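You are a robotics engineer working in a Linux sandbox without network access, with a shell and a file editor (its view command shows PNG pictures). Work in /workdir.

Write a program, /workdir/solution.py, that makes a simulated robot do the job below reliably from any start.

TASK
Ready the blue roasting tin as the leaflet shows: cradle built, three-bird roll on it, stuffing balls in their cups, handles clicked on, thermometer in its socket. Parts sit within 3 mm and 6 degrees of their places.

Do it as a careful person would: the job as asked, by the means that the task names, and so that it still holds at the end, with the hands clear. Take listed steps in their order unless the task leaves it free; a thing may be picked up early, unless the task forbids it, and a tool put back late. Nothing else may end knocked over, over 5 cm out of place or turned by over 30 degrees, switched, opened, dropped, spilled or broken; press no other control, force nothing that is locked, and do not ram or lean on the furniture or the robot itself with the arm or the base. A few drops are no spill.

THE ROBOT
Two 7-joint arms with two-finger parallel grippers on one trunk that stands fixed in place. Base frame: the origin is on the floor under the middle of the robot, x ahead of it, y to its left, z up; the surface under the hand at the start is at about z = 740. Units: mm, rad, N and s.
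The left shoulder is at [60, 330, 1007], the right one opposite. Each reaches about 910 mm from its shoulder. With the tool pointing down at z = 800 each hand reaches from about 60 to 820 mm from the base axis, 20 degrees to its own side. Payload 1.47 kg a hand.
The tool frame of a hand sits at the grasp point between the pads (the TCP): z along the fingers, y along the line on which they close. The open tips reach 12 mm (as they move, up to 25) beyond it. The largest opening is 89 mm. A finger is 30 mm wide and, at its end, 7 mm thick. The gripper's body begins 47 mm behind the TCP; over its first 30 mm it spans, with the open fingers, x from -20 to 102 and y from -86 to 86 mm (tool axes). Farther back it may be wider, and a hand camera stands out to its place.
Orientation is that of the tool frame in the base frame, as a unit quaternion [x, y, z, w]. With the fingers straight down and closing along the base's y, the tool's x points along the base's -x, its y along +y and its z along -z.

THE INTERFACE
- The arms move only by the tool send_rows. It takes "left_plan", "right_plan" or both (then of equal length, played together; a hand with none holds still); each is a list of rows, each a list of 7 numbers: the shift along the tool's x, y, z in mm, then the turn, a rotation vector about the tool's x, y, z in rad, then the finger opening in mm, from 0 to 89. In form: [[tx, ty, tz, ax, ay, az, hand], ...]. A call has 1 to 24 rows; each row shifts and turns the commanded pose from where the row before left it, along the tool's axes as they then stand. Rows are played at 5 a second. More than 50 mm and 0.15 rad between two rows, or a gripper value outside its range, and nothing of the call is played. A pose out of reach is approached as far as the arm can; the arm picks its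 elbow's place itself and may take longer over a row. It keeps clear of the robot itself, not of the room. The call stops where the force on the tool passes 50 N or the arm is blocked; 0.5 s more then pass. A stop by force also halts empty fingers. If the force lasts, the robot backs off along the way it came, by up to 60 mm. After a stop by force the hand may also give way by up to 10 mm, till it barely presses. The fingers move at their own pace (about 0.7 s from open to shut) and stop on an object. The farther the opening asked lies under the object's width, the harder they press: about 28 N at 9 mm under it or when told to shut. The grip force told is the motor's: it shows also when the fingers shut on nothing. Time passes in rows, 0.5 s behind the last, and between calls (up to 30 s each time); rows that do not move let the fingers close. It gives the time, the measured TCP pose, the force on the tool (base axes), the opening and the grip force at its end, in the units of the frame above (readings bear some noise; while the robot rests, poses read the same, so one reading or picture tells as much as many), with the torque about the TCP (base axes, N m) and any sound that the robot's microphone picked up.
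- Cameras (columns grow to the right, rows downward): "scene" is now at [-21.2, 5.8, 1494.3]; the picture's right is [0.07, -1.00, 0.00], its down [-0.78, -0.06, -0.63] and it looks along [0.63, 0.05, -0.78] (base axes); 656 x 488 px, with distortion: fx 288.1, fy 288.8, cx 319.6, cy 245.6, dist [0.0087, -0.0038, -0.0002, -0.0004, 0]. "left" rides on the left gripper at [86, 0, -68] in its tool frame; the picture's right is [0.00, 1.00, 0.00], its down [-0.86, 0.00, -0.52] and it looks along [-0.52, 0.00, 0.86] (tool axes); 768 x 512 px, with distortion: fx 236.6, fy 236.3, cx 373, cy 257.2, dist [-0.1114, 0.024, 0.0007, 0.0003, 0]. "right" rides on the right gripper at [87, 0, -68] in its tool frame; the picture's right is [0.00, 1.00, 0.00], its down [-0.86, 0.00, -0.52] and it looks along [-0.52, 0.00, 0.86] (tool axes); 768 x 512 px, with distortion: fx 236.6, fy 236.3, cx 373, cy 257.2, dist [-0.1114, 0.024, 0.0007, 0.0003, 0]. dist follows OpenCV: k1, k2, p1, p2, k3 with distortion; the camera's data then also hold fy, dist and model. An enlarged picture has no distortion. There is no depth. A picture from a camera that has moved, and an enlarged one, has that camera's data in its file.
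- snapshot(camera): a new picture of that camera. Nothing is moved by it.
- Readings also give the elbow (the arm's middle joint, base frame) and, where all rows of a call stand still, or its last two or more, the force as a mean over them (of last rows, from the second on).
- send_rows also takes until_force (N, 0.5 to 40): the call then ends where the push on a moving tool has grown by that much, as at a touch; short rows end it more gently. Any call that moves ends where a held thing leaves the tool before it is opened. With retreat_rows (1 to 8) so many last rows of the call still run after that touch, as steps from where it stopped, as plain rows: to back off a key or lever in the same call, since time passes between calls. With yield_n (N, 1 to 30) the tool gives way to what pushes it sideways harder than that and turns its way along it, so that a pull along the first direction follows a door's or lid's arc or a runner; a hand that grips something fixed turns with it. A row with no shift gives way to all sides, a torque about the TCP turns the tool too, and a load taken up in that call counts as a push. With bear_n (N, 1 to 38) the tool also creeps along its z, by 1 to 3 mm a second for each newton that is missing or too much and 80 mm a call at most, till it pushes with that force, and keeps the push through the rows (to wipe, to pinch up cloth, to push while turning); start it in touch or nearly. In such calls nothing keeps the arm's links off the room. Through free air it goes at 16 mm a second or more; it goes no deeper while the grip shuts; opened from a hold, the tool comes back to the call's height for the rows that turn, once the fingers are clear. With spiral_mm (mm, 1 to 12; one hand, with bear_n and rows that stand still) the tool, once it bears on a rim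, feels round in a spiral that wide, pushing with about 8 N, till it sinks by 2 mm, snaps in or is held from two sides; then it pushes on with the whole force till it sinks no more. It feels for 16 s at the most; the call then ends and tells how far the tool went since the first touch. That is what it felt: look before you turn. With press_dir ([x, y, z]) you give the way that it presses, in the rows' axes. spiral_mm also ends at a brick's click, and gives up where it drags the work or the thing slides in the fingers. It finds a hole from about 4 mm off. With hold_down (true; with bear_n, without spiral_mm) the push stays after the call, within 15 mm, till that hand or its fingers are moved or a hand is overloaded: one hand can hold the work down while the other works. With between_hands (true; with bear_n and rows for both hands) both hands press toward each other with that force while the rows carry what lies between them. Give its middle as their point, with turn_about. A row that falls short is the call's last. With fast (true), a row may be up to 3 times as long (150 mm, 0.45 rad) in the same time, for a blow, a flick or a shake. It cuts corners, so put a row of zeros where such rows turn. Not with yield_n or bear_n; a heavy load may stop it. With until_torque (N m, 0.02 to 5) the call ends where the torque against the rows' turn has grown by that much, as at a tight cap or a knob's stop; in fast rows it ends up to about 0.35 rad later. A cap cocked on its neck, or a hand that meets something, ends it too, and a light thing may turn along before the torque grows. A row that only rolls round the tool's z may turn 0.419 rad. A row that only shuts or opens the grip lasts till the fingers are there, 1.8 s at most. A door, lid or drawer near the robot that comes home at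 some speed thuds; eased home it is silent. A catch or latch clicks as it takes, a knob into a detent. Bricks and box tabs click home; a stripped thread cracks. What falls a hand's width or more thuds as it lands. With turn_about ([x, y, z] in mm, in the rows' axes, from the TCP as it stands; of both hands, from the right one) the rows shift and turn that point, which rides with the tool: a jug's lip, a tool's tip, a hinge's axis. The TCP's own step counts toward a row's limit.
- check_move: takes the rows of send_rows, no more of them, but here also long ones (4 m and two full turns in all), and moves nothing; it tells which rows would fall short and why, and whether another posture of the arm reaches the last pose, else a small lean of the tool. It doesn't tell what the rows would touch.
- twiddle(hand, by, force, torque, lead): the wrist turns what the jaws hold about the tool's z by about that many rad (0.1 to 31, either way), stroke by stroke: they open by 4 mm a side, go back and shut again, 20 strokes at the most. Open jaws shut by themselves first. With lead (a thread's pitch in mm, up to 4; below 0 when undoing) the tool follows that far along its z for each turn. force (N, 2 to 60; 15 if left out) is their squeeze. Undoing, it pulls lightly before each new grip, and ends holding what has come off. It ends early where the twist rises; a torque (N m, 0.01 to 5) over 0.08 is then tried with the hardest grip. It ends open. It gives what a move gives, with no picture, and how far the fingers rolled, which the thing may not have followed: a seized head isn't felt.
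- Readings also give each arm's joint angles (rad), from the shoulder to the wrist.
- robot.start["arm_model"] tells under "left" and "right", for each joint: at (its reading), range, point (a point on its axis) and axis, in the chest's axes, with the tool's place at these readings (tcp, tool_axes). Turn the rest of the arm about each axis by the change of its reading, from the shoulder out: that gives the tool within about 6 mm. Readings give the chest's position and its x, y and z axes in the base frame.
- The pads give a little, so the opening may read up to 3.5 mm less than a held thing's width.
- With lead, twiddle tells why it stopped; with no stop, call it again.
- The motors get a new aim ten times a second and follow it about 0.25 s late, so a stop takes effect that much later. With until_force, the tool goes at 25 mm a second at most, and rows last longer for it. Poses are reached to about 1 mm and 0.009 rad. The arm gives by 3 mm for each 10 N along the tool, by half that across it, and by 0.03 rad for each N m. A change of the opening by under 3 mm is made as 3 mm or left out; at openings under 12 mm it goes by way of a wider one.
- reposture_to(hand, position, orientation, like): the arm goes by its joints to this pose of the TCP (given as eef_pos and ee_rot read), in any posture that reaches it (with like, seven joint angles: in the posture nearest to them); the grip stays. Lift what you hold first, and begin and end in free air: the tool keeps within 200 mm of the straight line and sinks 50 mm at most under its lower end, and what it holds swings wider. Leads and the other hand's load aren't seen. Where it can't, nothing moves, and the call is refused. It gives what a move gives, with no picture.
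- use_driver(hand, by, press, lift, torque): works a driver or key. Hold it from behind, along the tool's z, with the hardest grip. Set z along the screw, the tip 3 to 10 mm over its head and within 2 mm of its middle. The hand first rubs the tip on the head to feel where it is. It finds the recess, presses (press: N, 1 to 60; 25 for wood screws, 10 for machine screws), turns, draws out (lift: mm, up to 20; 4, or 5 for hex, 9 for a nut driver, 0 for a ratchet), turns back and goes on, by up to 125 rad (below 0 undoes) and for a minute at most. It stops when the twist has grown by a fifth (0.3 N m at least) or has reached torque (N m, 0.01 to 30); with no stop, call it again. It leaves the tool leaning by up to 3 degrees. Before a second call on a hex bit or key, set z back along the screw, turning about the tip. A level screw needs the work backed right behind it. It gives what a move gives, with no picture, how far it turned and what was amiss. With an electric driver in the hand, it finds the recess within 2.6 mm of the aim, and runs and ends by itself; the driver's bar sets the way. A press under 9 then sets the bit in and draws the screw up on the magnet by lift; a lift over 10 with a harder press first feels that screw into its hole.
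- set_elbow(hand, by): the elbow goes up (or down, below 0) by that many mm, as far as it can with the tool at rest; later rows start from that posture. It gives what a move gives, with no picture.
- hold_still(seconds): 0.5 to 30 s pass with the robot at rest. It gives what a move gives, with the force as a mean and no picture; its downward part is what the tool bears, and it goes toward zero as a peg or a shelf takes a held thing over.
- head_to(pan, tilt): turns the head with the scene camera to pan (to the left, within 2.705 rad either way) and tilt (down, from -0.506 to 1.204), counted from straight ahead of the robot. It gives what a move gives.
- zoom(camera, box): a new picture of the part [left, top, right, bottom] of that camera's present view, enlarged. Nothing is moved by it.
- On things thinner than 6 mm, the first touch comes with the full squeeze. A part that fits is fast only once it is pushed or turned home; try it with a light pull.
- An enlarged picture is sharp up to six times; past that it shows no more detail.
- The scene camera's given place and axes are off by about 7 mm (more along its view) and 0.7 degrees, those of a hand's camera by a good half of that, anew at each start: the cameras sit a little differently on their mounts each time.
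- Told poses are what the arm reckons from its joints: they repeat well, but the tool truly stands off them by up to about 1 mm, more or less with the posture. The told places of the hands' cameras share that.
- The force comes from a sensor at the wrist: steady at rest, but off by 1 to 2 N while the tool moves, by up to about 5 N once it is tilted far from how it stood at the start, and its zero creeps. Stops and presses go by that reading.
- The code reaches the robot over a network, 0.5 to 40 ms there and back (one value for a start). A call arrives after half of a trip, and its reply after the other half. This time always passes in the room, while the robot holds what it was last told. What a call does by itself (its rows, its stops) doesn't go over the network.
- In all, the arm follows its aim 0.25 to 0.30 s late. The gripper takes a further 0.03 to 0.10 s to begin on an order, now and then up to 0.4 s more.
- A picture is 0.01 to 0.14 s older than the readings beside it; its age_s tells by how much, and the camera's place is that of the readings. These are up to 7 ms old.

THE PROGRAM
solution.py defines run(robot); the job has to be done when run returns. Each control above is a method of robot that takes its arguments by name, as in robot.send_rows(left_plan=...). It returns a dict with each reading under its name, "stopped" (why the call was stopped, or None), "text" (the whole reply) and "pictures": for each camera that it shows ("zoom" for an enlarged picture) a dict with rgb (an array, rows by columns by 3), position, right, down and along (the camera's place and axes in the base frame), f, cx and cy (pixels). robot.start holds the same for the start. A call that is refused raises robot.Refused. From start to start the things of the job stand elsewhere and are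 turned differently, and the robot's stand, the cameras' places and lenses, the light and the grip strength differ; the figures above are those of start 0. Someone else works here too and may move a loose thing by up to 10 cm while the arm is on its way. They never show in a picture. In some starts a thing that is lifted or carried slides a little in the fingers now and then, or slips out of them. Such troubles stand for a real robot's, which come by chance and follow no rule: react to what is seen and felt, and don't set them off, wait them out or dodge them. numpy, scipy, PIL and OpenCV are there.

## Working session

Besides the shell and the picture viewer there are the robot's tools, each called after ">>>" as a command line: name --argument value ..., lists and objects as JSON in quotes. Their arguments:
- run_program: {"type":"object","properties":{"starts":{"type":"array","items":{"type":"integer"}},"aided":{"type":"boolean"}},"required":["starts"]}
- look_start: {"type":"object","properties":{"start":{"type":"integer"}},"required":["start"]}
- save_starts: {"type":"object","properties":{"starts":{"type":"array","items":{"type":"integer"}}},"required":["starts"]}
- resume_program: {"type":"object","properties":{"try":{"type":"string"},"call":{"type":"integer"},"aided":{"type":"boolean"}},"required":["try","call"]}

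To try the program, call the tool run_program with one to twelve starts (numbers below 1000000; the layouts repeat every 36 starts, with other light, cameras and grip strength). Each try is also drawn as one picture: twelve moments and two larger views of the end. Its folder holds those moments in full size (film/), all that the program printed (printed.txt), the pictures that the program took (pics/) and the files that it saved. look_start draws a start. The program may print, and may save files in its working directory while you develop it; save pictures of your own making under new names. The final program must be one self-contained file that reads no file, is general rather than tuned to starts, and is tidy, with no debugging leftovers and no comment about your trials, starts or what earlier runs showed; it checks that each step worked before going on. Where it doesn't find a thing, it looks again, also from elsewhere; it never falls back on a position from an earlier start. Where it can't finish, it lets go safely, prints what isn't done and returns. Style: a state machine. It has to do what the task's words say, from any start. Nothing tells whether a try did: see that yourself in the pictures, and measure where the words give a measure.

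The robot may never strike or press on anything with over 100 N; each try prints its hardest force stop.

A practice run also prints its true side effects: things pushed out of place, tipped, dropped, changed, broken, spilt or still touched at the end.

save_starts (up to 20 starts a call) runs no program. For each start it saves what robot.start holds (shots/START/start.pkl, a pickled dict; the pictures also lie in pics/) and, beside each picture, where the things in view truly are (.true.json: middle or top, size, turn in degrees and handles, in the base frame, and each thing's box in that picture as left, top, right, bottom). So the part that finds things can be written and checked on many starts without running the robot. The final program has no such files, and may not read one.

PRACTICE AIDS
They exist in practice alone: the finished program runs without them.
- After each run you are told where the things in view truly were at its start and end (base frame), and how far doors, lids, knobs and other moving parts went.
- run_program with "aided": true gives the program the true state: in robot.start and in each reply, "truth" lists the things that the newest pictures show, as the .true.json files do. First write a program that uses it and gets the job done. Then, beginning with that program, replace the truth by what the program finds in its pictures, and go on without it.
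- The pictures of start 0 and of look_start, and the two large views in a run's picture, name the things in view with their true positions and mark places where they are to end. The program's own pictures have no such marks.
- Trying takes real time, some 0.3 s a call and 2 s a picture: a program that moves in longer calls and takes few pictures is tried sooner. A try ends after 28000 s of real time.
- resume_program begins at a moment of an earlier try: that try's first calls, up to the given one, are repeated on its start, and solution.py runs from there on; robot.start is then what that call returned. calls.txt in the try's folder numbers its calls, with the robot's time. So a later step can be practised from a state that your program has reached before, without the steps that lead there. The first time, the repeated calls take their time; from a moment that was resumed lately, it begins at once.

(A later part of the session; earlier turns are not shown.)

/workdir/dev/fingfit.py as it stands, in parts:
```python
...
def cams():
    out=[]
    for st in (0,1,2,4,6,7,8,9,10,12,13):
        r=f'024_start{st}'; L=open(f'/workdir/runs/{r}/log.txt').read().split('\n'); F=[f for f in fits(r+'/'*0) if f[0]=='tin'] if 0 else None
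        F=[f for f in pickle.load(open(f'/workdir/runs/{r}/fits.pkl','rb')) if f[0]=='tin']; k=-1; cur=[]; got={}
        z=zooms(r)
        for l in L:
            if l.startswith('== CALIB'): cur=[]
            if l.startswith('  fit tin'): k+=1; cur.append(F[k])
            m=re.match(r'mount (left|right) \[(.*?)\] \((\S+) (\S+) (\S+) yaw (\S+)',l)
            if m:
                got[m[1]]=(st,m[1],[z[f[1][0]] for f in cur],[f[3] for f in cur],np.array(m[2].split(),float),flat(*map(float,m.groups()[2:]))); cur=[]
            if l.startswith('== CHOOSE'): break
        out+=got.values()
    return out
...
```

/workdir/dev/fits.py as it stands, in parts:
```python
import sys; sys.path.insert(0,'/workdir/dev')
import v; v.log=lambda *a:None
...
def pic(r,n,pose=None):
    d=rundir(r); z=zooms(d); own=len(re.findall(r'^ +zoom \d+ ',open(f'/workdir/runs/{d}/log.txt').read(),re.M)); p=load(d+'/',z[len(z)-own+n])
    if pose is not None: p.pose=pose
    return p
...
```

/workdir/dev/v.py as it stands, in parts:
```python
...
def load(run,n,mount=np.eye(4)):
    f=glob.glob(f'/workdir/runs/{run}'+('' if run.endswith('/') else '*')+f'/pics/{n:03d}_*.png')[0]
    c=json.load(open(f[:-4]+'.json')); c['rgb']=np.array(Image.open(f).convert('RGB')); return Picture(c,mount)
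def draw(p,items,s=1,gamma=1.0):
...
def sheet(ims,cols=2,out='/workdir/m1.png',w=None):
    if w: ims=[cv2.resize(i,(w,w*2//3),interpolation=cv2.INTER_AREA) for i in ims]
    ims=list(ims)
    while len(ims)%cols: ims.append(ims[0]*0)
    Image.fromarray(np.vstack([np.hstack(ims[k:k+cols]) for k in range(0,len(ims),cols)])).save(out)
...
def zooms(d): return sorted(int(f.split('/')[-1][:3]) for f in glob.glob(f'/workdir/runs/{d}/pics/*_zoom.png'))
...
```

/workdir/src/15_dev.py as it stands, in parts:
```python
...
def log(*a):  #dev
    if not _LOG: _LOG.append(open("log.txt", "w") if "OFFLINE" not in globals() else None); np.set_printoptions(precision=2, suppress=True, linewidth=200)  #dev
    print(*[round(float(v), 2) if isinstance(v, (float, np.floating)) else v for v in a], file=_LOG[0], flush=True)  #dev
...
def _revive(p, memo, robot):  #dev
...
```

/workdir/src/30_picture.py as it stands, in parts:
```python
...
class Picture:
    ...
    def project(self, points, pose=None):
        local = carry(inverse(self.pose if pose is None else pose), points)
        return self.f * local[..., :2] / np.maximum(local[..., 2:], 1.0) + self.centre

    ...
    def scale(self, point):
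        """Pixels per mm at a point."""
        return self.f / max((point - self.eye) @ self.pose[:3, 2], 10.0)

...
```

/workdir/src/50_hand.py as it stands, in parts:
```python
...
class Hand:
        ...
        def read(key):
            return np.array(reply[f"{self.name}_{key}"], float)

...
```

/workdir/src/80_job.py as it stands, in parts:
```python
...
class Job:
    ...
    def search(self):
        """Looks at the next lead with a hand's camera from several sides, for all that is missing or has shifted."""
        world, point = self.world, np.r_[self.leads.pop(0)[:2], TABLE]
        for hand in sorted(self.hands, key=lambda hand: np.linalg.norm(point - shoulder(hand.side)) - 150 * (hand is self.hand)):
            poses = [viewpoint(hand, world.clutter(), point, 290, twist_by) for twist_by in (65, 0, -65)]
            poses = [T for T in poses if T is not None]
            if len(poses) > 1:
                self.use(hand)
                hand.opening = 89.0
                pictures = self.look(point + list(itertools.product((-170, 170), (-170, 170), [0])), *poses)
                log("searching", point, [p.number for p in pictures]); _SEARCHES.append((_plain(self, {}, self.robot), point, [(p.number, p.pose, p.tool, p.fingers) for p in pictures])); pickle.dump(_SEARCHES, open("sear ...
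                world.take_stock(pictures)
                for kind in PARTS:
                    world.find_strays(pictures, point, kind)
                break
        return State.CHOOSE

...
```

>>> run_program --starts '[0,2,3,4,5,7,10,11,12,13,14,15]'

```text
start 0: the program ran to its end; ended at 565 s after 162 calls; force stops 0; side effects: none; picture: runs/026_start0/film.png
truly, at the start (base frame, mm): blue roasting tin middle [665.0, 60.0, 758.0], turned -90.0 degrees; cradle frame middle [574.0, 318.0, 791.0], turned -95.0 degrees; cradle frame middle [570.0, 270.0, 791.0], turned -95.0 degrees; cradle rod middle [710.0, 375.0, 759.0], turned -95.0 degrees; cradle rod middle [742.0, 372.0, 759.0], turned -95.0 degrees; cradle rod middle [774.0, 370.0, 759.0], turned -95.0 degrees; cradle rod middle [805.0, 367.0, 759.0], turned -95.0 degrees; cradle rod middle [837.0, 365.0, 759.0], turned -95.0 degrees; three-bird roll middle [734.0, -254.0, 772.0], turned -90.0 degrees; stuffing ball middle [621.0, -170.0, 759.0], turned 67.0 degrees; stuffing ball middle [471.0, -71.0, 755.0], turned -67.0 degrees; stuffing ball middle [434.0, -275.0, 755.0], turned 153.0 degrees; stuffing ball middle [603.0, -287.0, 759.0], turned -13.0 degrees; stuffing ball middle [508.0, -317.0, 755.0], turned 102.0 degrees; stuffing ball middle [846.0, -225.0, 755.0], turned -126.0 degrees; stuffing ball middle [453.0, -191.0, 755.0], turned -87.0 degrees
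truly, at the end (base frame, mm): blue roasting tin middle [665.0, 60.0, 758.0], turned -90.0 degrees; cradle frame middle [665.0, -34.0, 787.0], turned -90.0 degrees; cradle frame middle [581.0, 310.0, 765.0], turned -75.0 degrees; cradle rod middle [710.0, 375.0, 759.0], turned -95.0 degrees; cradle rod middle [742.0, 372.0, 759.0], turned -95.0 degrees; cradle rod middle [774.0, 370.0, 759.0], turned -95.0 degrees; cradle rod middle [805.0, 367.0, 759.0], turned -95.0 degrees; cradle rod middle [837.0, 365.0, 759.0], turned -95.0 degrees; three-bird roll middle [734.0, -254.0, 772.0], turned -90.0 degrees; stuffing ball middle [621.0, -170.0, 759.0], turned 67.0 degrees; stuffing ball middle [471.0, -71.0, 755.0], turned -67.0 degrees; stuffing ball middle [434.0, -275.0, 755.0], turned 153.0 degrees; stuffing ball middle [603.0, -287.0, 759.0], turned -13.0 degrees; stuffing ball middle [508.0, -317.0, 755.0], turned 102.0 degrees; stuffing ball middle [846.0, -225.0, 755.0], turned -126.0 degrees; stuffing ball middle [453.0, -191.0, 755.0], turned -87.0 degrees
drops from frame
setback in LIFT the frame didn't come up
LOST frame [570. 270. 842.] 53
setback in CARRY the arm was stopped on its way
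LOST frame [601. 233. 841.] 102
setback in CHOOSE the frame can't be brought to its place
setback in CHOOSE the frame can't be brought to its place
setback in CHOOSE the frame can't be brought to its place
setback in CHOOSE a frame is not in sight
setback in CHOOSE the frame can't be brought to its place
Stopped because the frame can't be brought to its place. Not in place: 1 x frame, 5 x rod, 1 x roll, 8 x ball, 2 x handle, 1 x thermometer

start 2: the program ran to its end; ended at 342 s after 106 calls; force stops 0; side effects: none; picture: runs/026_start2/film.png
truly, at the start (base frame, mm): blue roasting tin middle [565.0, 60.0, 758.0], turned -90.0 degrees; cradle frame middle [505.0, 301.0, 791.0], turned -86.0 degrees; cradle frame middle [509.0, 253.0, 791.0], turned -86.0 degrees; cradle rod middle [611.0, 355.0, 759.0], turned -85.0 degrees; cradle rod middle [643.0, 358.0, 759.0], turned -85.0 degrees; cradle rod middle [675.0, 361.0, 759.0], turned -85.0 degrees; cradle rod middle [707.0, 363.0, 759.0], turned -85.0 degrees; cradle rod middle [739.0, 366.0, 759.0], turned -85.0 degrees; three-bird roll middle [629.0, -240.0, 772.0], turned -90.0 degrees; stuffing ball middle [370.0, 68.0, 755.0], turned -7.0 degrees; stuffing ball middle [732.0, -185.0, 755.0], turned 10.0 degrees; stuffing ball middle [539.0, -215.0, 759.0], turned 94.0 degrees; stuffing ball middle [397.0, -317.0, 755.0], turned 36.0 degrees; stuffing ball middle [496.0, -306.0, 759.0], turned 38.0 degrees; stuffing ball middle [313.0, -100.0, 755.0], turned 112.0 degrees; stuffing ball middle [750.0, -302.0, 755.0], turned 52.0 degrees
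truly, at the end (base frame, mm): blue roasting tin middle [565.0, 60.0, 758.0], turned -90.0 degrees; cradle frame middle [505.0, 301.0, 791.0], turned -86.0 degrees; cradle frame middle [564.0, -68.0, 783.0], turned -89.0 degrees; cradle rod middle [611.0, 355.0, 759.0], turned -85.0 degrees; cradle rod middle [643.0, 358.0, 759.0], turned -85.0 degrees; cradle rod middle [675.0, 361.0, 759.0], turned -85.0 degrees; cradle rod middle [707.0, 363.0, 759.0], turned -85.0 degrees; cradle rod middle [739.0, 366.0, 759.0], turned -85.0 degrees; three-bird roll middle [629.0, -240.0, 772.0], turned -90.0 degrees; stuffing ball middle [370.0, 68.0, 755.0], turned -7.0 degrees; stuffing ball middle [732.0, -185.0, 755.0], turned 10.0 degrees; stuffing ball middle [539.0, -215.0, 759.0], turned 94.0 degrees; stuffing ball middle [397.0, -317.0, 755.0], turned 36.0 degrees; stuffing ball middle [496.0, -306.0, 759.0], turned 38.0 degrees; stuffing ball middle [313.0, -100.0, 755.0], turned 112.0 degrees; stuffing ball middle [750.0, -302.0, 755.0], turned 52.0 degrees
drops from frame
slid frame [-0.6  0.  -0.5 -0.  -0.7 -0. ]
setback in CARRY the arm was stopped on its way
LOST frame [565. -35. 837.] 55
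setback in CHOOSE a frame is not in sight
setback in CHOOSE the frame can't be brought to its place
setback in CHOOSE a frame is not in sight
setback in CHOOSE the frame can't be brought to its place
setback in CHOOSE a frame is not in sight
Stopped because a frame is not in sight. Not in place: 2 x frame, 5 x rod, 1 x roll, 8 x ball, 2 x handle, 1 x thermometer

start 3: the program ran to its end; ended at 1383 s after 642 calls; force stops 0; side effects: none; picture: runs/026_start3/film.png
truly, at the start (base frame, mm): blue roasting tin middle [519.0, 159.0, 758.0], turned 1.0 degrees; cradle frame middle [422.0, 404.0, 791.0], turned -70.0 degrees; cradle frame middle [438.0, 359.0, 791.0], turned -70.0 degrees; cradle rod middle [595.0, 500.0, 759.0], turned -95.0 degrees; cradle rod middle [627.0, 498.0, 759.0], turned -95.0 degrees; cradle rod middle [659.0, 495.0, 759.0], turned -95.0 degrees; cradle rod middle [691.0, 492.0, 759.0], turned -95.0 degrees; cradle rod middle [723.0, 490.0, 759.0], turned -95.0 degrees; three-bird roll middle [629.0, -140.0, 772.0], turned -90.0 degrees; stuffing ball middle [715.0, -37.0, 755.0], turned 151.0 degrees; stuffing ball middle [504.0, -198.0, 759.0], turned -146.0 degrees; stuffing ball middle [366.0, -83.0, 755.0], turned 26.0 degrees; stuffing ball middle [429.0, -112.0, 755.0], turned -11.0 degrees; stuffing ball middle [618.0, 12.0, 755.0], turned 107.0 degrees; stuffing ball middle [373.0, -9.0, 755.0], turned -86.0 degrees; stuffing ball middle [792.0, -113.0, 755.0], turned -23.0 degrees
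truly, at the end (base frame, mm): blue roasting tin middle [519.0, 159.0, 758.0], turned 1.0 degrees; cradle frame middle [613.0, 161.0, 787.0], turned -179.0 degrees; cradle frame middle [424.0, 159.0, 787.0], turned -179.0 degrees; cradle rod middle [517.0, 201.0, 786.0], turned -179.0 degrees; cradle rod middle [516.0, 182.0, 780.0], turned -179.0 degrees; cradle rod middle [517.0, 138.0, 780.0], turned -179.0 degrees; cradle rod middle [518.0, 160.0, 770.0], turned -179.0 degrees; cradle rod middle [517.0, 119.0, 786.0], turned -179.0 degrees; three-bird roll middle [517.0, 160.0, 803.0], turned 1.0 degrees; stuffing ball middle [549.0, 244.0, 759.0], turned 62.0 degrees; stuffing ball middle [551.0, 75.0, 759.0], turned 169.0 degrees; stuffing ball middle [473.0, 143.0, 759.0], turned 179.0 degrees; stuffing ball middle [487.0, 72.0, 759.0], turned -92.0 degrees; stuffing ball middle [618.0, 76.0, 759.0], turned 108.0 degrees; stuffing ball middle [615.0, 246.0, 759.0], turned 52.0 degrees; stuffing ball middle [792.0, -113.0, 755.0], turned -23.0 degrees
drops from frame
setback in LIFT the frame didn't come up
LOST frame [420. 404. 842.] 53
setback in CARRY the arm was stopped on its way
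LOST frame [434. 340. 842.] 102
slid frame [ 1.1  0.   0.8  0.  -0.7  0. ]
setback in AIM the rod isn't where it was
setback in CHECK the rod doesn't sit right
setback in CHOOSE the rod can't be brought to its place
setback in CHOOSE the rod can't be brought to its place
setback in CHOOSE the rod can't be brought to its place
setback in CHOOSE a rod is not in sight
slid rod [ 2.1 -0.   0.5 -0.  -0.2 -0. ]
slid roll [ 1.3 -0.   0.3 -0.  -2.3 -0. ]
setback in CHECK the ball doesn't sit right
setback in CHECK the ball doesn't sit right
setback in LIFT the ball didn't come up
LOST ball [365. -83. 828.] 548
setback in CARRY the arm was stopped on its way
LOST ball [464. 110. 900.] 589
setback in CHECK the ball doesn't sit right
setback in CHOOSE the ball can't be brought to its place
setback in CHOOSE the ball can't be brought to its place
setback in CHOOSE the ball can't be brought to its place
setback in CHOOSE the ball can't be brought to its place
Stopped because the ball can't be brought to its place. Not in place: 4 x ball, 2 x handle, 1 x thermometer

start 4: the program ran to its end; ended at 1848 s after 972 calls; force stops 0; side effects: none; picture: runs/026_start4/film.png
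truly, at the start (base frame, mm): blue roasting tin middle [565.0, 60.0, 758.0], turned -90.0 degrees; cradle frame middle [457.0, 315.0, 791.0], turned -81.0 degrees; cradle frame middle [465.0, 268.0, 791.0], turned -81.0 degrees; cradle rod middle [614.0, 342.0, 759.0], turned -91.0 degrees; cradle rod middle [646.0, 341.0, 759.0], turned -91.0 degrees; cradle rod middle [678.0, 340.0, 759.0], turned -91.0 degrees; cradle rod middle [710.0, 339.0, 759.0], turned -91.0 degrees; cradle rod middle [742.0, 339.0, 759.0], turned -91.0 degrees; three-bird roll middle [629.0, -240.0, 772.0], turned -90.0 degrees; stuffing ball middle [810.0, -200.0, 755.0], turned -102.0 degrees; stuffing ball middle [557.0, -267.0, 759.0], turned 166.0 degrees; stuffing ball middle [755.0, -225.0, 755.0], turned 174.0 degrees; stuffing ball middle [304.0, -179.0, 755.0], turned -61.0 degrees; stuffing ball middle [364.0, -35.0, 755.0], turned -128.0 degrees; stuffing ball middle [332.0, -279.0, 755.0], turned 176.0 degrees; stuffing ball middle [470.0, -338.0, 760.0], turned -66.0 degrees
truly, at the end (base frame, mm): blue roasting tin middle [565.0, 60.0, 758.0], turned -90.0 degrees; cradle frame middle [565.0, 155.0, 787.0], turned -90.0 degrees; cradle frame middle [564.0, -35.0, 787.0], turned -90.0 degrees; cradle rod middle [564.0, 60.0, 770.0], turned 90.0 degrees; cradle rod middle [586.0, 59.0, 780.0], turned 90.0 degrees; cradle rod middle [523.0, 60.0, 786.0], turned 90.0 degrees; cradle rod middle [543.0, 60.0, 780.0], turned 90.0 degrees; cradle rod middle [607.0, 60.0, 786.0], turned 90.0 degrees; three-bird roll middle [564.0, 61.0, 803.0], turned -90.0 degrees; stuffing ball middle [480.0, 159.0, 759.0], turned -25.0 degrees; stuffing ball middle [650.0, 28.0, 759.0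], turned 166.0 degrees; stuffing ball middle [650.0, -37.0, 759.0], turned 159.0 degrees; stuffing ball middle [478.0, 28.0, 759.0], turned -91.0 degrees; stuffing ball middle [650.0, 92.0, 759.0], turned -84.0 degrees; stuffing ball middle [480.0, 93.0, 759.0], turned -77.0 degrees; stuffing ball middle [480.0, -37.0, 759.0], turned 25.0 degrees
drops from frame
setback in CARRY the arm was stopped on its way
LOST frame [456. 315. 882.] 55
setback in LIFT the frame didn't come up
LOST frame [458. 315. 843.] 101
setback in CARRY the arm was stopped on its way
LOST rod [596. 237. 875.] 145
slid rod [ 1.   0.   0.3  0.  -0.3 -0. ]
setback in LIFT the rod didn't come up
LOST rod [678. 341. 831.] 249
setback in CHOOSE the rod can't be brought to its place
setback in GRASP the rod isn't where it was
setback in CHOOSE the rod can't be brought to its place
setback in CHOOSE the rod can't be brought to its place
setback in CHOOSE a rod is not in sight
setback in CHECK the ball doesn't sit right
setback in CHECK the ball doesn't sit right
setback in CHECK the ball doesn't sit right
setback in CARRY the arm was stopped on its way
LOST ball [ 710. -114.  930.] 676
setback in CHECK the ball doesn't sit right
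setback in CARRY the arm was stopped on its way
LOST handle [503. 371. 837.] 794
setback in CARRY the arm was stopped on its way
LOST handle [387. 262. 822.] 851
setback in AIM the arm was stopped on its way
setback in CHECK the thermometer doesn't sit right

start 5: the program ran to its end; ended at 1018 s after 452 calls; force stops 0; side effects: none; picture: runs/026_start5/film.png
truly, at the start (base frame, mm): blue roasting tin middle [543.0, 64.0, 758.0], turned 90.0 degrees; cradle frame middle [503.0, 317.0, 791.0], turned -102.0 degrees; cradle frame middle [493.0, 270.0, 791.0], turned -102.0 degrees; cradle rod middle [607.0, 359.0, 759.0], turned -92.0 degrees; cradle rod middle [639.0, 358.0, 759.0], turned -92.0 degrees; cradle rod middle [671.0, 357.0, 759.0], turned -92.0 degrees; cradle rod middle [703.0, 355.0, 759.0], turned -92.0 degrees; cradle rod middle [735.0, 354.0, 759.0], turned -92.0 degrees; three-bird roll middle [633.0, -245.0, 772.0], turned -90.0 degrees; stuffing ball middle [336.0, -100.0, 755.0], turned -93.0 degrees; stuffing ball middle [342.0, -353.0, 755.0], turned -7.0 degrees; stuffing ball middle [515.0, -219.0, 759.0], turned -60.0 degrees; stuffing ball middle [474.0, -338.0, 759.0], turned 148.0 degrees; stuffing ball middle [383.0, -157.0, 755.0], turned 25.0 degrees; stuffing ball middle [310.0, -196.0, 755.0], turned 88.0 degrees; stuffing ball middle [773.0, -190.0, 755.0], turned 161.0 degrees
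truly, at the end (base frame, mm): blue roasting tin middle [543.0, 64.0, 758.0], turned 90.0 degrees; cradle frame middle [542.0, -31.0, 787.0], turned -91.0 degrees; cradle frame middle [544.0, 159.0, 787.0], turned -91.0 degrees; cradle rod middle [586.0, 64.0, 786.0], turned 89.0 degrees; cradle rod middle [523.0, 65.0, 780.0], turned 89.0 degrees; cradle rod middle [565.0, 65.0, 780.0], turned 89.0 degrees; cradle rod middle [544.0, 66.0, 770.0], turned 89.0 degrees; cradle rod middle [301.0, 132.0, 746.0], turned 56.0 degrees; three-bird roll middle [633.0, -245.0, 772.0], turned -90.0 degrees; stuffing ball middle [336.0, -100.0, 755.0], turned -93.0 degrees; stuffing ball middle [342.0, -353.0, 755.0], turned -7.0 degrees; stuffing ball middle [515.0, -219.0, 759.0], turned -60.0 degrees; stuffing ball middle [474.0, -338.0, 759.0], turned 148.0 degrees; stuffing ball middle [383.0, -157.0, 755.0], turned 25.0 degrees; stuffing ball middle [310.0, -196.0, 755.0], turned 88.0 degrees; stuffing ball middle [773.0, -190.0, 755.0], turned 161.0 degrees
drops from frame
setback in CARRY the arm was stopped on its way
LOST frame [499. 246. 842.] 55
setback in LIFT the frame didn't come up
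LOST frame [492. 271. 841.] 102
setback in CARRY the arm was stopped on its way
LOST rod [705. 356. 841.] 150
setback in CARRY the arm was stopped on its way
LOST rod [617. 192. 875.] 225
setback in LIFT the rod didn't come up
LOST rod [611. 361. 832.] 271
setback in GRASP the rod isn't where it was
setback in GRASP the rod isn't where it was
setback in GRASP the fingers missed the rod
setback in GRASP the fingers missed the rod
setback in GRASP the fingers missed the rod
setback in GRASP the rod isn't where it was
setback in GRASP the rod isn't where it was
Stopped because the rod isn't where it was. Not in place: 1 x rod, 1 x roll, 8 x ball, 2 x handle, 1 x thermometer

start 7: the program ran to its end; ended at 613 s after 190 calls; force stops 0; side effects: none; picture: runs/026_start7/film.png
truly, at the start (base frame, mm): blue roasting tin middle [546.0, 175.0, 758.0], turned -2.0 degrees; cradle frame middle [548.0, 472.0, 791.0], turned -91.0 degrees; cradle frame middle [547.0, 424.0, 791.0], turned -91.0 degrees; cradle rod middle [655.0, 512.0, 759.0], turned -90.0 degrees; cradle rod middle [687.0, 512.0, 759.0], turned -90.0 degrees; cradle rod middle [719.0, 512.0, 759.0], turned -90.0 degrees; cradle rod middle [751.0, 512.0, 759.0], turned -90.0 degrees; cradle rod middle [783.0, 512.0, 759.0], turned -90.0 degrees; three-bird roll middle [679.0, -90.0, 772.0], turned -90.0 degrees; stuffing ball middle [776.0, 34.0, 755.0], turned -5.0 degrees; stuffing ball middle [594.0, -65.0, 759.0], turned 101.0 degrees; stuffing ball middle [384.0, -97.0, 755.0], turned -47.0 degrees; stuffing ball middle [345.0, -158.0, 755.0], turned -84.0 degrees; stuffing ball middle [787.0, -64.0, 755.0], turned -175.0 degrees; stuffing ball middle [825.0, -150.0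, 755.0], turned -67.0 degrees; stuffing ball middle [437.0, -36.0, 755.0], turned -128.0 degrees
truly, at the end (base frame, mm): blue roasting tin middle [546.0, 175.0, 758.0], turned -2.0 degrees; cradle frame middle [502.0, 302.0, 765.0], turned -92.0 degrees; cradle frame middle [641.0, 173.0, 787.0], turned 179.0 degrees; cradle rod middle [655.0, 512.0, 759.0], turned -90.0 degrees; cradle rod middle [687.0, 512.0, 759.0], turned -90.0 degrees; cradle rod middle [719.0, 512.0, 759.0], turned -90.0 degrees; cradle rod middle [751.0, 512.0, 759.0], turned -90.0 degrees; cradle rod middle [783.0, 512.0, 759.0], turned -90.0 degrees; three-bird roll middle [679.0, -90.0, 772.0], turned -90.0 degrees; stuffing ball middle [776.0, 34.0, 755.0], turned -5.0 degrees; stuffing ball middle [594.0, -65.0, 759.0], turned 101.0 degrees; stuffing ball middle [384.0, -97.0, 755.0], turned -47.0 degrees; stuffing ball middle [345.0, -158.0, 755.0], turned -84.0 degrees; stuffing ball middle [787.0, -64.0, 755.0], turned -175.0 degrees; stuffing ball middle [825.0, -150.0, 755.0], turned -67.0 degrees; stuffing ball middle [437.0, -36.0, 755.0], turned -128.0 degrees
drops from frame
setback in CARRY the arm was stopped on its way
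LOST frame [619. 231. 839.] 55
slid frame [ 1.7 -0.   1.  -0.  -1.2  0. ]
setback in CARRY the arm was stopped on its way
LOST frame [490. 299. 839.] 124
setback in CHOOSE the frame can't be brought to its place
setback in CHOOSE the frame can't be brought to its place
setback in AIM the frame isn't where it was
setback in CHOOSE a frame is not in sight
setback in CHOOSE the frame can't be brought to its place
Stopped because the frame can't be brought to its place. Not in place: 1 x frame, 5 x rod, 1 x roll, 8 x ball, 2 x handle, 1 x thermometer

start 10: the program ran to its end; ended at 1140 s after 313 calls; force stops 0; side effects: none; picture: runs/026_start10/film.png
truly, at the start (base frame, mm): blue roasting tin middle [522.0, 85.0, 758.0], turned -169.0 degrees; cradle frame middle [432.0, 334.0, 791.0], turned -74.0 degrees; cradle frame middle [445.0, 288.0, 791.0], turned -74.0 degrees; cradle rod middle [610.0, 412.0, 759.0], turned -96.0 degrees; cradle rod middle [642.0, 409.0, 759.0], turned -96.0 degrees; cradle rod middle [674.0, 406.0, 759.0], turned -96.0 degrees; cradle rod middle [705.0, 403.0, 759.0], turned -96.0 degrees; cradle rod middle [737.0, 399.0, 759.0], turned -96.0 degrees; three-bird roll middle [629.0, -190.0, 772.0], turned -90.0 degrees; stuffing ball middle [717.0, -99.0, 755.0], turned -134.0 degrees; stuffing ball middle [410.0, -96.0, 755.0], turned -72.0 degrees; stuffing ball middle [361.0, -186.0, 755.0], turned 60.0 degrees; stuffing ball middle [366.0, -275.0, 755.0], turned -18.0 degrees; stuffing ball middle [549.0, -142.0, 759.0], turned 121.0 degrees; stuffing ball middle [718.0, -187.0, 755.0], turned 77.0 degrees; stuffing ball middle [815.0, -113.0, 755.0], turned -34.0 degrees
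truly, at the end (base frame, mm): blue roasting tin middle [522.0, 85.0, 758.0], turned -169.0 degrees; cradle frame middle [616.0, 103.0, 787.0], turned -169.0 degrees; cradle frame middle [429.0, 67.0, 796.0], turned -170.0 degrees; cradle rod middle [610.0, 412.0, 759.0], turned -96.0 degrees; cradle rod middle [642.0, 409.0, 759.0], turned -96.0 degrees; cradle rod middle [674.0, 406.0, 759.0], turned -96.0 degrees; cradle rod middle [705.0, 403.0, 759.0], turned -96.0 degrees; cradle rod middle [737.0, 399.0, 759.0], turned -96.0 degrees; three-bird roll middle [629.0, -190.0, 772.0], turned -90.0 degrees; stuffing ball middle [717.0, -99.0, 755.0], turned -134.0 degrees; stuffing ball middle [410.0, -96.0, 755.0], turned -72.0 degrees; stuffing ball middle [361.0, -186.0, 755.0], turned 60.0 degrees; stuffing ball middle [366.0, -275.0, 755.0], turned -18.0 degrees; stuffing ball middle [549.0, -142.0, 759.0], turned 121.0 degrees; stuffing ball middle [718.0, -187.0, 755.0], turned 77.0 degrees; stuffing ball middle [815.0, -113.0, 755.0], turned -34.0 degrees
drops from frame
setback in CARRY the arm was stopped on its way
LOST frame [464. 268. 841.] 55
setback in CHOOSE a frame is not in sight
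setback in SEAT the frame doesn't go down into its place
setback in SEAT the frame doesn't go down into its place
setback in CARRY the arm was stopped on its way
LOST frame [429.  67. 838.] 190
setback in CHOOSE a frame is not in sight
setback in AIM the frame isn't where it was
setback in CHOOSE the frame can't be brought to its place
setback in CHOOSE a frame is not in sight
setback in CHOOSE the frame can't be brought to its place
Stopped because the frame can't be brought to its place. Not in place: 1 x frame, 5 x rod, 1 x roll, 8 x ball, 2 x handle, 1 x thermometer

start 11: the program ran to its end; ended at 1219 s after 555 calls; force stops 0; side effects: none; picture: runs/026_start11/film.png
truly, at the start (base frame, mm): blue roasting tin middle [665.0, 110.0, 758.0], turned -90.0 degrees; cradle frame middle [606.0, 398.0, 791.0], turned -87.0 degrees; cradle frame middle [608.0, 350.0, 791.0], turned -87.0 degrees; cradle rod middle [709.0, 444.0, 759.0], turned -92.0 degrees; cradle rod middle [741.0, 443.0, 759.0], turned -92.0 degrees; cradle rod middle [773.0, 442.0, 759.0], turned -92.0 degrees; cradle rod middle [804.0, 441.0, 759.0], turned -92.0 degrees; cradle rod middle [836.0, 440.0, 759.0], turned -92.0 degrees; three-bird roll middle [729.0, -190.0, 772.0], turned -90.0 degrees; stuffing ball middle [444.0, 15.0, 755.0], turned -133.0 degrees; stuffing ball middle [440.0, -148.0, 755.0], turned -20.0 degrees; stuffing ball middle [507.0, -55.0, 755.0], turned 67.0 degrees; stuffing ball middle [479.0, 145.0, 755.0], turned -175.0 degrees; stuffing ball middle [646.0, -176.0, 759.0], turned -104.0 degrees; stuffing ball middle [849.0, -121.0, 755.0], turned -17.0 degrees; stuffing ball middle [835.0, -223.0, 755.0], turned -166.0 degrees
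truly, at the end (base frame, mm): blue roasting tin middle [665.0, 110.0, 758.0], turned -90.0 degrees; cradle frame middle [665.0, 206.0, 787.0], turned 90.0 degrees; cradle frame middle [665.0, 15.0, 787.0], turned -90.0 degrees; cradle rod middle [665.0, 111.0, 770.0], turned -90.0 degrees; cradle rod middle [687.0, 112.0, 780.0], turned 90.0 degrees; cradle rod middle [643.0, 110.0, 780.0], turned 90.0 degrees; cradle rod middle [707.0, 110.0, 786.0], turned -90.0 degrees; cradle rod middle [623.0, 110.0, 786.0], turned 90.0 degrees; three-bird roll middle [665.0, 110.0, 803.0], turned -90.0 degrees; stuffing ball middle [444.0, 15.0, 755.0], turned -133.0 degrees; stuffing ball middle [440.0, -148.0, 755.0], turned -20.0 degrees; stuffing ball middle [507.0, -55.0, 755.0], turned 67.0 degrees; stuffing ball middle [479.0, 145.0, 755.0], turned -175.0 degrees; stuffing ball middle [646.0, -176.0, 759.0], turned -104.0 degrees; stuffing ball middle [849.0, -121.0, 755.0], turned -17.0 degrees; stuffing ball middle [835.0, -223.0, 755.0], turned -166.0 degrees
drops from frame
setback in LIFT the frame didn't come up
LOST frame [608. 352. 842.] 53
setback in CARRY the arm was stopped on its way
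LOST frame [663. 207. 837.] 101
slid frame [ 0.6 -0.   0.6 -0.  -0.5  0. ]
setback in LIFT the rod didn't come up
LOST rod [740. 440. 830.] 172
slid rod [ 0.  -0.   2.6  0.   1.6  0. ]
setback in CARRY the arm was stopped on its way
LOST rod [734. 413. 876.] 216
setback in LIFT the rod didn't come up
LOST rod [770. 438. 831.] 257
setback in LIFT the rod didn't come up
LOST rod [768. 440. 811.] 277
setback in LIFT the rod didn't come up
LOST rod [800. 438. 809.] 348
setback in LIFT the rod didn't come up
LOST rod [800. 438. 812.] 367
setback in LIFT the rod didn't come up
LOST rod [830. 438. 809.] 415
setback in LIFT the rod didn't come up
LOST rod [833. 438. 812.] 434
slid rod [-1.2 -0.  -2.   0.   1.6 -0. ]
setback in CHOOSE the ball can't be brought to its place
setback in CHOOSE the ball can't be brought to its place
setback in CHOOSE the ball can't be brought to its place
setback in CHOOSE the ball can't be brought to its place
setback in CHOOSE the ball can't be brought to its place
setback in CHOOSE the ball can't be brought to its place
Stopped because the ball can't be brought to its place. Not in place: 8 x ball, 2 x handle, 1 x thermometer

start 12: the program ran to its end; ended at 605 s after 147 calls; force stops 0; side effects: none; picture: runs/026_start12/film.png
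truly, at the start (base frame, mm): blue roasting tin middle [565.0, 60.0, 758.0], turned -90.0 degrees; cradle frame middle [499.0, 305.0, 791.0], turned -76.0 degrees; cradle frame middle [510.0, 259.0, 791.0], turned -76.0 degrees; cradle rod middle [608.0, 389.0, 759.0], turned -98.0 degrees; cradle rod middle [640.0, 385.0, 759.0], turned -98.0 degrees; cradle rod middle [672.0, 380.0, 759.0], turned -98.0 degrees; cradle rod middle [703.0, 376.0, 759.0], turned -98.0 degrees; cradle rod middle [735.0, 371.0, 759.0], turned -98.0 degrees; three-bird roll middle [629.0, -240.0, 772.0], turned -90.0 degrees; stuffing ball middle [736.0, -144.0, 755.0], turned 82.0 degrees; stuffing ball middle [732.0, -214.0, 755.0], turned 58.0 degrees; stuffing ball middle [482.0, -314.0, 759.0], turned 108.0 degrees; stuffing ball middle [338.0, -50.0, 755.0], turned 91.0 degrees; stuffing ball middle [380.0, -370.0, 755.0], turned 115.0 degrees; stuffing ball middle [343.0, -142.0, 755.0], turned 49.0 degrees; stuffing ball middle [470.0, -219.0, 760.0], turned -32.0 degrees
truly, at the end (base frame, mm): blue roasting tin middle [565.0, 60.0, 758.0], turned -90.0 degrees; cradle frame middle [499.0, 305.0, 791.0], turned -76.0 degrees; cradle frame middle [558.0, -21.0, 764.0], turned -90.0 degrees; cradle rod middle [608.0, 389.0, 759.0], turned -98.0 degrees; cradle rod middle [640.0, 385.0, 759.0], turned -98.0 degrees; cradle rod middle [672.0, 380.0, 759.0], turned -98.0 degrees; cradle rod middle [703.0, 376.0, 759.0], turned -98.0 degrees; cradle rod middle [735.0, 371.0, 759.0], turned -98.0 degrees; three-bird roll middle [629.0, -240.0, 772.0], turned -90.0 degrees; stuffing ball middle [736.0, -144.0, 755.0], turned 82.0 degrees; stuffing ball middle [732.0, -214.0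, 755.0], turned 58.0 degrees; stuffing ball middle [482.0, -314.0, 759.0], turned 108.0 degrees; stuffing ball middle [338.0, -50.0, 755.0], turned 91.0 degrees; stuffing ball middle [380.0, -370.0, 755.0], turned 115.0 degrees; stuffing ball middle [343.0, -142.0, 755.0], turned 49.0 degrees; stuffing ball middle [470.0, -219.0, 760.0], turned -32.0 degrees
drops from frame
setback in CARRY the arm was stopped on its way
LOST frame [566. -34. 838.] 55
setback in CHOOSE the frame can't be brought to its place
setback in CHOOSE the frame can't be brought to its place
setback in CHOOSE a frame is not in sight
setback in AIM the frame isn't where it was
setback in CHOOSE the frame can't be brought to its place
Stopped because the frame can't be brought to its place. Not in place: 2 x frame, 5 x rod, 1 x roll, 8 x ball, 2 x handle, 1 x thermometer

start 13: the program ran to its end; ended at 1563 s after 871 calls; force stops 0; side effects: none; picture: runs/026_start13/film.png
truly, at the start (base frame, mm): blue roasting tin middle [565.0, 60.0, 758.0], turned -90.0 degrees; cradle frame middle [458.0, 300.0, 791.0], turned -83.0 degrees; cradle frame middle [463.0, 253.0, 791.0], turned -83.0 degrees; cradle rod middle [616.0, 357.0, 759.0], turned -86.0 degrees; cradle rod middle [648.0, 360.0, 759.0], turned -86.0 degrees; cradle rod middle [680.0, 362.0, 759.0], turned -86.0 degrees; cradle rod middle [712.0, 365.0, 759.0], turned -86.0 degrees; cradle rod middle [744.0, 367.0, 759.0], turned -86.0 degrees; three-bird roll middle [629.0, -240.0, 772.0], turned -90.0 degrees; stuffing ball middle [337.0, 23.0, 755.0], turned -23.0 degrees; stuffing ball middle [331.0, -167.0, 755.0], turned -143.0 degrees; stuffing ball middle [764.0, -179.0, 755.0], turned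 -116.0 degrees; stuffing ball middle [321.0, -324.0, 755.0], turned -126.0 degrees; stuffing ball middle [513.0, -319.0, 759.0], turned -97.0 degrees; stuffing ball middle [405.0, -7.0, 755.0], turned 62.0 degrees; stuffing ball middle [719.0, -269.0, 755.0], turned -25.0 degrees
truly, at the end (base frame, mm): blue roasting tin middle [565.0, 60.0, 758.0], turned -90.0 degrees; cradle frame middle [565.0, -35.0, 787.0], turned 90.0 degrees; cradle frame middle [566.0, 155.0, 787.0], turned -90.0 degrees; cradle rod middle [524.0, 61.0, 786.0], turned -90.0 degrees; cradle rod middle [607.0, 61.0, 786.0], turned -90.0 degrees; cradle rod middle [566.0, 62.0, 770.0], turned -90.0 degrees; cradle rod middle [587.0, 60.0, 780.0], turned -90.0 degrees; cradle rod middle [544.0, 61.0, 780.0], turned -90.0 degrees; three-bird roll middle [566.0, 60.0, 803.0], turned -90.0 degrees; stuffing ball middle [480.0, 27.0, 759.0], turned 22.0 degrees; stuffing ball middle [479.0, -40.0, 759.0], turned -173.0 degrees; stuffing ball middle [650.0, 94.0, 759.0], turned -139.0 degrees; stuffing ball middle [480.0, 158.0, 759.0], turned -84.0 degrees; stuffing ball middle [650.0, -40.0, 759.0], turned -97.0 degrees; stuffing ball middle [651.0, 160.0, 759.0], turned 108.0 degrees; stuffing ball middle [652.0, 26.0, 759.0], turned -25.0 degrees
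drops from frame
setback in CARRY the arm was stopped on its way
LOST frame [483. 225. 900.] 55
setback in CHOOSE a frame is not in sight
slid frame [ 0.2  0.   1.  -0.  -0.5  0. ]
setback in LIFT the frame didn't come up
LOST frame [465. 253. 842.] 138
setback in CARRY the arm was stopped on its way
LOST rod [715. 364. 861.] 213
setback in LIFT the rod didn't come up
LOST rod [747. 366. 829.] 256
setback in CARRY the arm was stopped on its way
LOST rod [620. 356. 871.] 302
setback in LIFT the rod didn't come up
LOST rod [619. 358. 830.] 344
slid rod [ 2.4 -0.   1.7  0.  -2.2 -0. ]
slid rod [-3.1  0.  -3.8 -0.   3.   0. ]
slid roll [-0.1 -0.  -0.7 -0.   1.2 -0. ]
setback in CHECK the ball doesn't sit right
setback in LIFT the ball didn't come up
LOST ball [405.  -7. 798.] 522
setback in CARRY the arm was stopped on its way
LOST ball [ 381. -139.  827.] 633
setback in GRASP the handle isn't where it was
setback in CARRY the arm was stopped on its way
LOST handle [414. 145. 867.] 794

start 14: the program ran to its end; ended at 1057 s after 250 calls; force stops 0; side effects: none; picture: runs/026_start14/film.png
truly, at the start (base frame, mm): blue roasting tin middle [615.0, 60.0, 758.0], turned -90.0 degrees; cradle frame middle [558.0, 309.0, 791.0], turned -89.0 degrees; cradle frame middle [559.0, 261.0, 791.0], turned -89.0 degrees; cradle rod middle [659.0, 336.0, 759.0], turned -89.0 degrees; cradle rod middle [691.0, 337.0, 759.0], turned -89.0 degrees; cradle rod middle [723.0, 337.0, 759.0], turned -89.0 degrees; cradle rod middle [755.0, 338.0, 759.0], turned -89.0 degrees; cradle rod middle [787.0, 338.0, 759.0], turned -89.0 degrees; three-bird roll middle [679.0, -240.0, 772.0], turned -90.0 degrees; stuffing ball middle [535.0, -143.0, 759.0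], turned -129.0 degrees; stuffing ball middle [354.0, -267.0, 755.0], turned -70.0 degrees; stuffing ball middle [350.0, -40.0, 755.0], turned -55.0 degrees; stuffing ball middle [411.0, -117.0, 755.0], turned 7.0 degrees; stuffing ball middle [414.0, 102.0, 755.0], turned 24.0 degrees; stuffing ball middle [435.0, -254.0, 755.0], turned -151.0 degrees; stuffing ball middle [615.0, -326.0, 759.0], turned 88.0 degrees
truly, at the end (base frame, mm): blue roasting tin middle [615.0, 60.0, 758.0], turned -90.0 degrees; cradle frame middle [586.0, 80.0, 751.0], turned 179.0 degrees; cradle frame middle [615.0, -35.0, 787.0], turned -90.0 degrees; cradle rod middle [659.0, 336.0, 759.0], turned -89.0 degrees; cradle rod middle [691.0, 337.0, 759.0], turned -89.0 degrees; cradle rod middle [723.0, 337.0, 759.0], turned -89.0 degrees; cradle rod middle [755.0, 338.0, 759.0], turned -89.0 degrees; cradle rod middle [787.0, 338.0, 759.0], turned -89.0 degrees; three-bird roll middle [679.0, -240.0, 772.0], turned -90.0 degrees; stuffing ball middle [535.0, -143.0, 759.0], turned -129.0 degrees; stuffing ball middle [354.0, -267.0, 755.0], turned -70.0 degrees; stuffing ball middle [350.0, -40.0, 755.0], turned -55.0 degrees; stuffing ball middle [411.0, -117.0, 755.0], turned 7.0 degrees; stuffing ball middle [414.0, 102.0, 755.0], turned 24.0 degrees; stuffing ball middle [435.0, -254.0, 755.0], turned -151.0 degrees; stuffing ball middle [615.0, -326.0, 759.0], turned 88.0 degrees
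drops from frame
setback in CARRY the arm was stopped on its way
LOST frame [595.  78. 900.] 57
setback in CHOOSE the frame can't be brought to its place
setback in CHOOSE the frame can't be brought to its place
setback in CHOOSE a frame is not in sight
setback in AIM the frame isn't where it was
setback in CHOOSE a frame is not in sight
setback in CHOOSE a frame is not in sight
Stopped because a frame is not in sight. Not in place: 1 x frame, 5 x rod, 1 x roll, 8 x ball, 2 x handle, 1 x thermometer

start 15: the program ran to its end; ended at 779 s after 202 calls; force stops 0; side effects: none; picture: runs/026_start15/film.png
truly, at the start (base frame, mm): blue roasting tin middle [565.0, 110.0, 758.0], turned -90.0 degrees; cradle frame middle [419.0, 368.0, 791.0], turned -87.0 degrees; cradle frame middle [422.0, 320.0, 791.0], turned -87.0 degrees; cradle rod middle [611.0, 389.0, 759.0], turned -92.0 degrees; cradle rod middle [643.0, 388.0, 759.0], turned -92.0 degrees; cradle rod middle [675.0, 387.0, 759.0], turned -92.0 degrees; cradle rod middle [707.0, 386.0, 759.0], turned -92.0 degrees; cradle rod middle [739.0, 385.0, 759.0], turned -92.0 degrees; three-bird roll middle [629.0, -190.0, 772.0], turned -90.0 degrees; stuffing ball middle [414.0, 125.0, 755.0], turned -110.0 degrees; stuffing ball middle [513.0, -99.0, 759.0], turned -82.0 degrees; stuffing ball middle [492.0, -267.0, 759.0], turned -5.0 degrees; stuffing ball middle [360.0, -186.0, 755.0], turned 137.0 degrees; stuffing ball middle [384.0, -11.0, 755.0], turned 30.0 degrees; stuffing ball middle [774.0, -144.0, 755.0], turned -53.0 degrees; stuffing ball middle [393.0, -119.0, 755.0], turned 93.0 degrees
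truly, at the end (base frame, mm): blue roasting tin middle [565.0, 110.0, 758.0], turned -90.0 degrees; cradle frame middle [564.0, 15.0, 787.0], turned -90.0 degrees; cradle frame middle [460.0, 261.0, 760.0], turned 16.0 degrees; cradle rod middle [611.0, 389.0, 759.0], turned -92.0 degrees; cradle rod middle [643.0, 388.0, 759.0], turned -92.0 degrees; cradle rod middle [675.0, 387.0, 759.0], turned -92.0 degrees; cradle rod middle [707.0, 386.0, 759.0], turned -92.0 degrees; cradle rod middle [739.0, 385.0, 759.0], turned -92.0 degrees; three-bird roll middle [629.0, -190.0, 772.0], turned -90.0 degrees; stuffing ball middle [414.0, 125.0, 755.0], turned -110.0 degrees; stuffing ball middle [513.0, -99.0, 759.0], turned -82.0 degrees; stuffing ball middle [492.0, -267.0, 759.0], turned -5.0 degrees; stuffing ball middle [360.0, -186.0, 755.0], turned 137.0 degrees; stuffing ball middle [384.0, -11.0, 755.0], turned 30.0 degrees; stuffing ball middle [774.0, -144.0, 755.0], turned -53.0 degrees; stuffing ball middle [393.0, -119.0, 755.0], turned 93.0 degrees
drops from frame
setback in CARRY the arm was stopped on its way
LOST frame [483. 270. 840.] 85
setback in CHOOSE the frame can't be brought to its place
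setback in CHOOSE the frame can't be brought to its place
setback in CHOOSE a frame is not in sight
setback in CHOOSE a frame is not in sight
setback in CHOOSE the frame can't be brought to its place
Stopped because the frame can't be brought to its place. Not in place: 1 x frame, 5 x rod, 1 x roll, 8 x ball, 2 x handle, 1 x thermometer
```

```bash
cd /workdir; grep -h "^mount [lr]" runs/026_*/log.txt | sed 's/.*tip/tip/' | tr -s ' ' | paste - - | head -12; for s in 3 4 13; do grep -h "^placed" runs/026_start$s/log.txt | tr -s ' ' | sed 's/placed //' | awk '{printf "%s; ", $0}' | sed -E 's/(\.[0-9])[0-9]/\1/g; s/ -?0\. -?0\. -?0\. \]/]/g' | cut -c1-1100; echo; done
cat > dev/srch.py <<'E'
import sys; sys.path.insert(0,'/workdir/dev')
from fits import *
class R: start={}
def searches(r): return pickle.load(open(f'/workdir/runs/{r}/searches.pkl','rb'))
def case(r,k):
    plain,point,ps=searches(r)[k]; job=v._revive(plain,{},R); out=[]
    z=zooms(r); own=len(re.findall(r'^ +zoom \d+ ',open(f'/workdir/runs/{r}/log.txt').read(),re.M))
    for n,pose,tool,fingers in ps:
        p=load(r+'/',z[len(z)-own+n]); p.pose,p.tool,p.number=pose,tool,n; p.fingers=p.screens=fingers; out.append(p)
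    return job.world,point,out
def lost(r):
    """index of the search that follows each loss"""
    k=-1; out=[]; pend=None
    for l in open(f'/workdir/runs/{r}/log.txt'):
        if l.startswith('LOST'): pend=l.split()[1]
        if l.startswith('searching'):
            k+=1
            if pend: out.append((k,pend)); pend=None
    return out
def crop(p,items,centre,half,w):
    s=max(1,w/(2*half*p.scale(centre))); im=draw(p,items,s,0.7); u,vv=(p.project(centre)*s).astype(int); h=int(half*p.scale(centre)*s)
    im=np.pad(im,((2*h,2*h),(2*h,2*h),(0,0))); u=int(np.clip(u,-h,768*s+h)); vv=int(np.clip(vv,-h,512*s+h))
    return cv2.resize(im[vv+h:vv+3*h,u+h:u+3*h],(w,w),interpolation=cv2.INTER_AREA)
def label(im,t): cv2.putText(im,t,(4,18),0,0.55,(0,0,0),3); cv2.putText(im,t,(4,18),0,0.55,(255,255,0),1); return im
E
python3 - <<'E'
import sys; sys.path.insert(0,'/workdir/dev')
from srch import *
ims=[]
for s,idx in ((0,1),(2,0),(7,1),(10,0),(10,1),(12,0),(13,0),(14,0),(15,0),(5,0)):
    r=f'026_start{s}'; k=[k for k,n in lost(r) if n=='frame'][idx]; w,pt,ps=case(r,k)
    ims.append(label(crop(ps[1],[],pt,130,360),f's{s} k{k}'))
sheet(ims,5)
E
```

```text
tip [-0.16 0.54 -0.12] [0.77 0.76 0.77 0.76]	tip [-0.75 -0.17 -0.54] [0.79 0.75 0.83 0.76]
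tip [-0.35 0.12 0.47] [0.75 0.76 0.78 0.79]	tip [ 0.6 -0.26 -0.32] [0.79 0.83 0.82 0.81]
tip [ 0.29 0.33 -0.09] [0.85 0.84 0.86 0.82]	tip [-0.64 0.17 0.2 ] [0.88 0.83 0.83 0.74]
tip [-0.46 0.33 -0.72] [0.77 0.79 0.82 0.8 ]	tip [ 0.04 -0.69 -0.35] [0.77 0.8 0.77 0.73]
tip [-0.39 0.05 -0.39] [0.72 0.71 0.67 0.72]	tip [ 0.24 -0.22 -0.16] [0.75 0.78 0.79 0.71]
tip [ 0.59 -0.08 0.06] [0.79 0.81 0.82 0.78]	tip [-0.41 0.65 0.23] [0.79 0.8 0.81 0.74]
tip [ 0.02 -0.54 -0.22] [0.75 0.72 0.73 0.74]	tip [ 0.71 0.61 -0.15] [0.72 0.74 0.74 0.76]
tip [-0.14 -0.35 -0.19] [0.67 0.71 0.69 0.7 ]	tip [ 0.29 0.24 -0.08] [0.78 0.79 0.79 0.69]
tip [ 0.8 -0.04 0.02] [0.81 0.81 0.8 0.71]	tip [-0.33 0.56 -0.21] [0.85 0.86 0.85 0.77]
tip [ 0.51 0.08 -0.48] [0.74 0.78 0.81 0.75]	tip [-0.49 0.55 -0.07] [0.79 0.8 0.82 0.74]
tip [-0.49 -0.2 -0.16] [0.82 0.79 0.83 0.78]	tip [ 0.25 -0.45 -0.22] [0.78 0.82 0.79 0.76]
tip [ 0.28 0.45 -0.6 ] [0.72 0.73 0.72 0.72]	tip [-0.48 0.17 -0.1 ] [0.71 0.79 0.76 0.69]
frame [-0.3 -1.0 0. 0. 0. -0.0]; frame [ 0.3 0.1 0. 0. 0. -0.1]; rod [-0.0 -0.3 0. 0. 0. -0.2]; rod [-1.2 0.0 0. 0. 0. -0.2]; rod [-1.6 -0.6 0. 0. 0. -0.0]; rod [-1.5 1.6 0. 0. 0. -0.2]; rod [-2.3 -0.2 0. 0. 0. -0.2]; rod [-0.5 -0.0 0. 0. 0. 0.0]; roll [-1.1 0.6 0. 0. 0. 0.1]; ball [-1.2 -0.6 0.1]; ball [-2.2 0.0 -0.0]; ball [-1.9 0.2 -0.2]; ball [-1.3 -1.8 0.1]; ball [-1.5 0.2 0.0]; ball [ 0. -0.8 0.0]; ball [-2.0 -0.9 0.4]; 

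frame [ 0.2 0.8 0. 0. 0. -0.2]; frame [ 0.3 -0.3 0. 0. 0. 0.0]; rod [ 1.1 -0.1 0. 0. 0. -0.0]; rod [ 1.7 0.2 0. 0. 0. -0.3]; rod [ 1.2 0.0 0. 0. 0. -0.4]; rod [ 1.0 -0.2 0. 0. 0. -0.2]; rod [ 1.1 0.0 0. 0. 0. -0.3]; roll [-0.8 -0.3 0. 0. 0. -0.0]; ball [-0.6 -0.0 -0.2]; ball [-0.8 0.1 0.3]; ball [ 0.1 0.9 -0.3]; ball [ 1.2 -0.1 0.1]; ball [-1.4 -1.3 0.0]; ball [-1.4 -0.7 -0.0]; ball [-2.1 -0.1 0.2]; ball [-1.9 -1.1 0.4]; ball [-1.9 -0.5 0.1]; ball [-1.6 -0.7 0.5]; ball [-2.2 -0.8 0.4]; ball [-0.5 -0.4 0.3]; roll [-0.1 2.0 0. 0. 0. -0.1]; ball [ 0.3 -0.5 0.1]; ball [-2.1 -2.6 0.9]; ball [ 0.2 -0.2 0.7]; ball [-1.2 -2.0 0.9]; ball [-0.6 0.2 0.4]; ball [-0.6 -0.1 1.3]; ball [-0.9 -0.2 0.2]; handle [-1.7 0.0 0. 0. 0. -0.3]; handle [-0.9 0.7 0. 0. 0. -0.1]; thermometer [-2.5 1.5 0.]; thermometer [-0.2 0.1 0.]; roll [-0.8 -1.3 0. 0. 0. -0.2]; ball [ 0.3 -0.5 0.2]; ball [-1.6 -0.9 0.4]; ball [ 0.0 -0.2 0.7]; ball [-1.4 -1.2 1.0]; ball [-0.7 0.2 0.4]; ball [-0.9 -0.1 1.2]; 

frame [1.0 0.3 0. 0. 0. 0.0]; frame [-0.1 0.1 0. 0. 0. 0.1 ]; rod [-0.7 1.1 0. 0. 0. -0.3 ]; rod [ 1.3 1.0 0. 0. 0. -0.3]; rod [ 0.1 1.1 0. 0. 0. -0.4]; rod [ 1.0 0.7 0. 0. 0. -0.4 ]; rod [ 0.4 0.7 0. 0. 0. -0.1 ]; roll [-0.3 0.4 0. 0. 0. -0.0]; ball [1.1 0.9 0.9]; ball [ 1.4 -0.1 -0.0]; ball [ 1.0 1.7 -0.0]; ball [-0.2 0.4 0.5]; ball [ 0.7 -0.0 1.0]; ball [-0.1 -0.0 0.2]; ball [ 1.3 0.3 -0.2]; ball [ 1.0 -0.2 0.7]; ball [0.8 0.1 0.7]; roll [0.4 0.9 0. 0. 0. 0.5]; ball [0.2 0.0 0.0]; ball [1.2 0.6 1.5]; ball [-0.4 0.2 0.2]; ball [ 0.2 -1.6 0.0]; ball [1.3 0.9 0.1]; ball [ 1.7 -0.1 0.2]; handle [-0.2 -0.7 0. 0. 0. -0.2]; handle [0.4 0.2 0. 0. 0. 0.0]; thermometer [-0.7 1.0 0.]; roll [ 0.5 0.6 0. 0. 0. -1.2]; ball [0.7 0.8 0.6]; ball [-0.2 -2.5 0.9]; ball [-0.4 1.0 0.3]; ball [-0.9 -1.3 0.9]; ball [ 1.1 1.4 -0.0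]; ball [ 1.2 -0.1 0.3]; 
```

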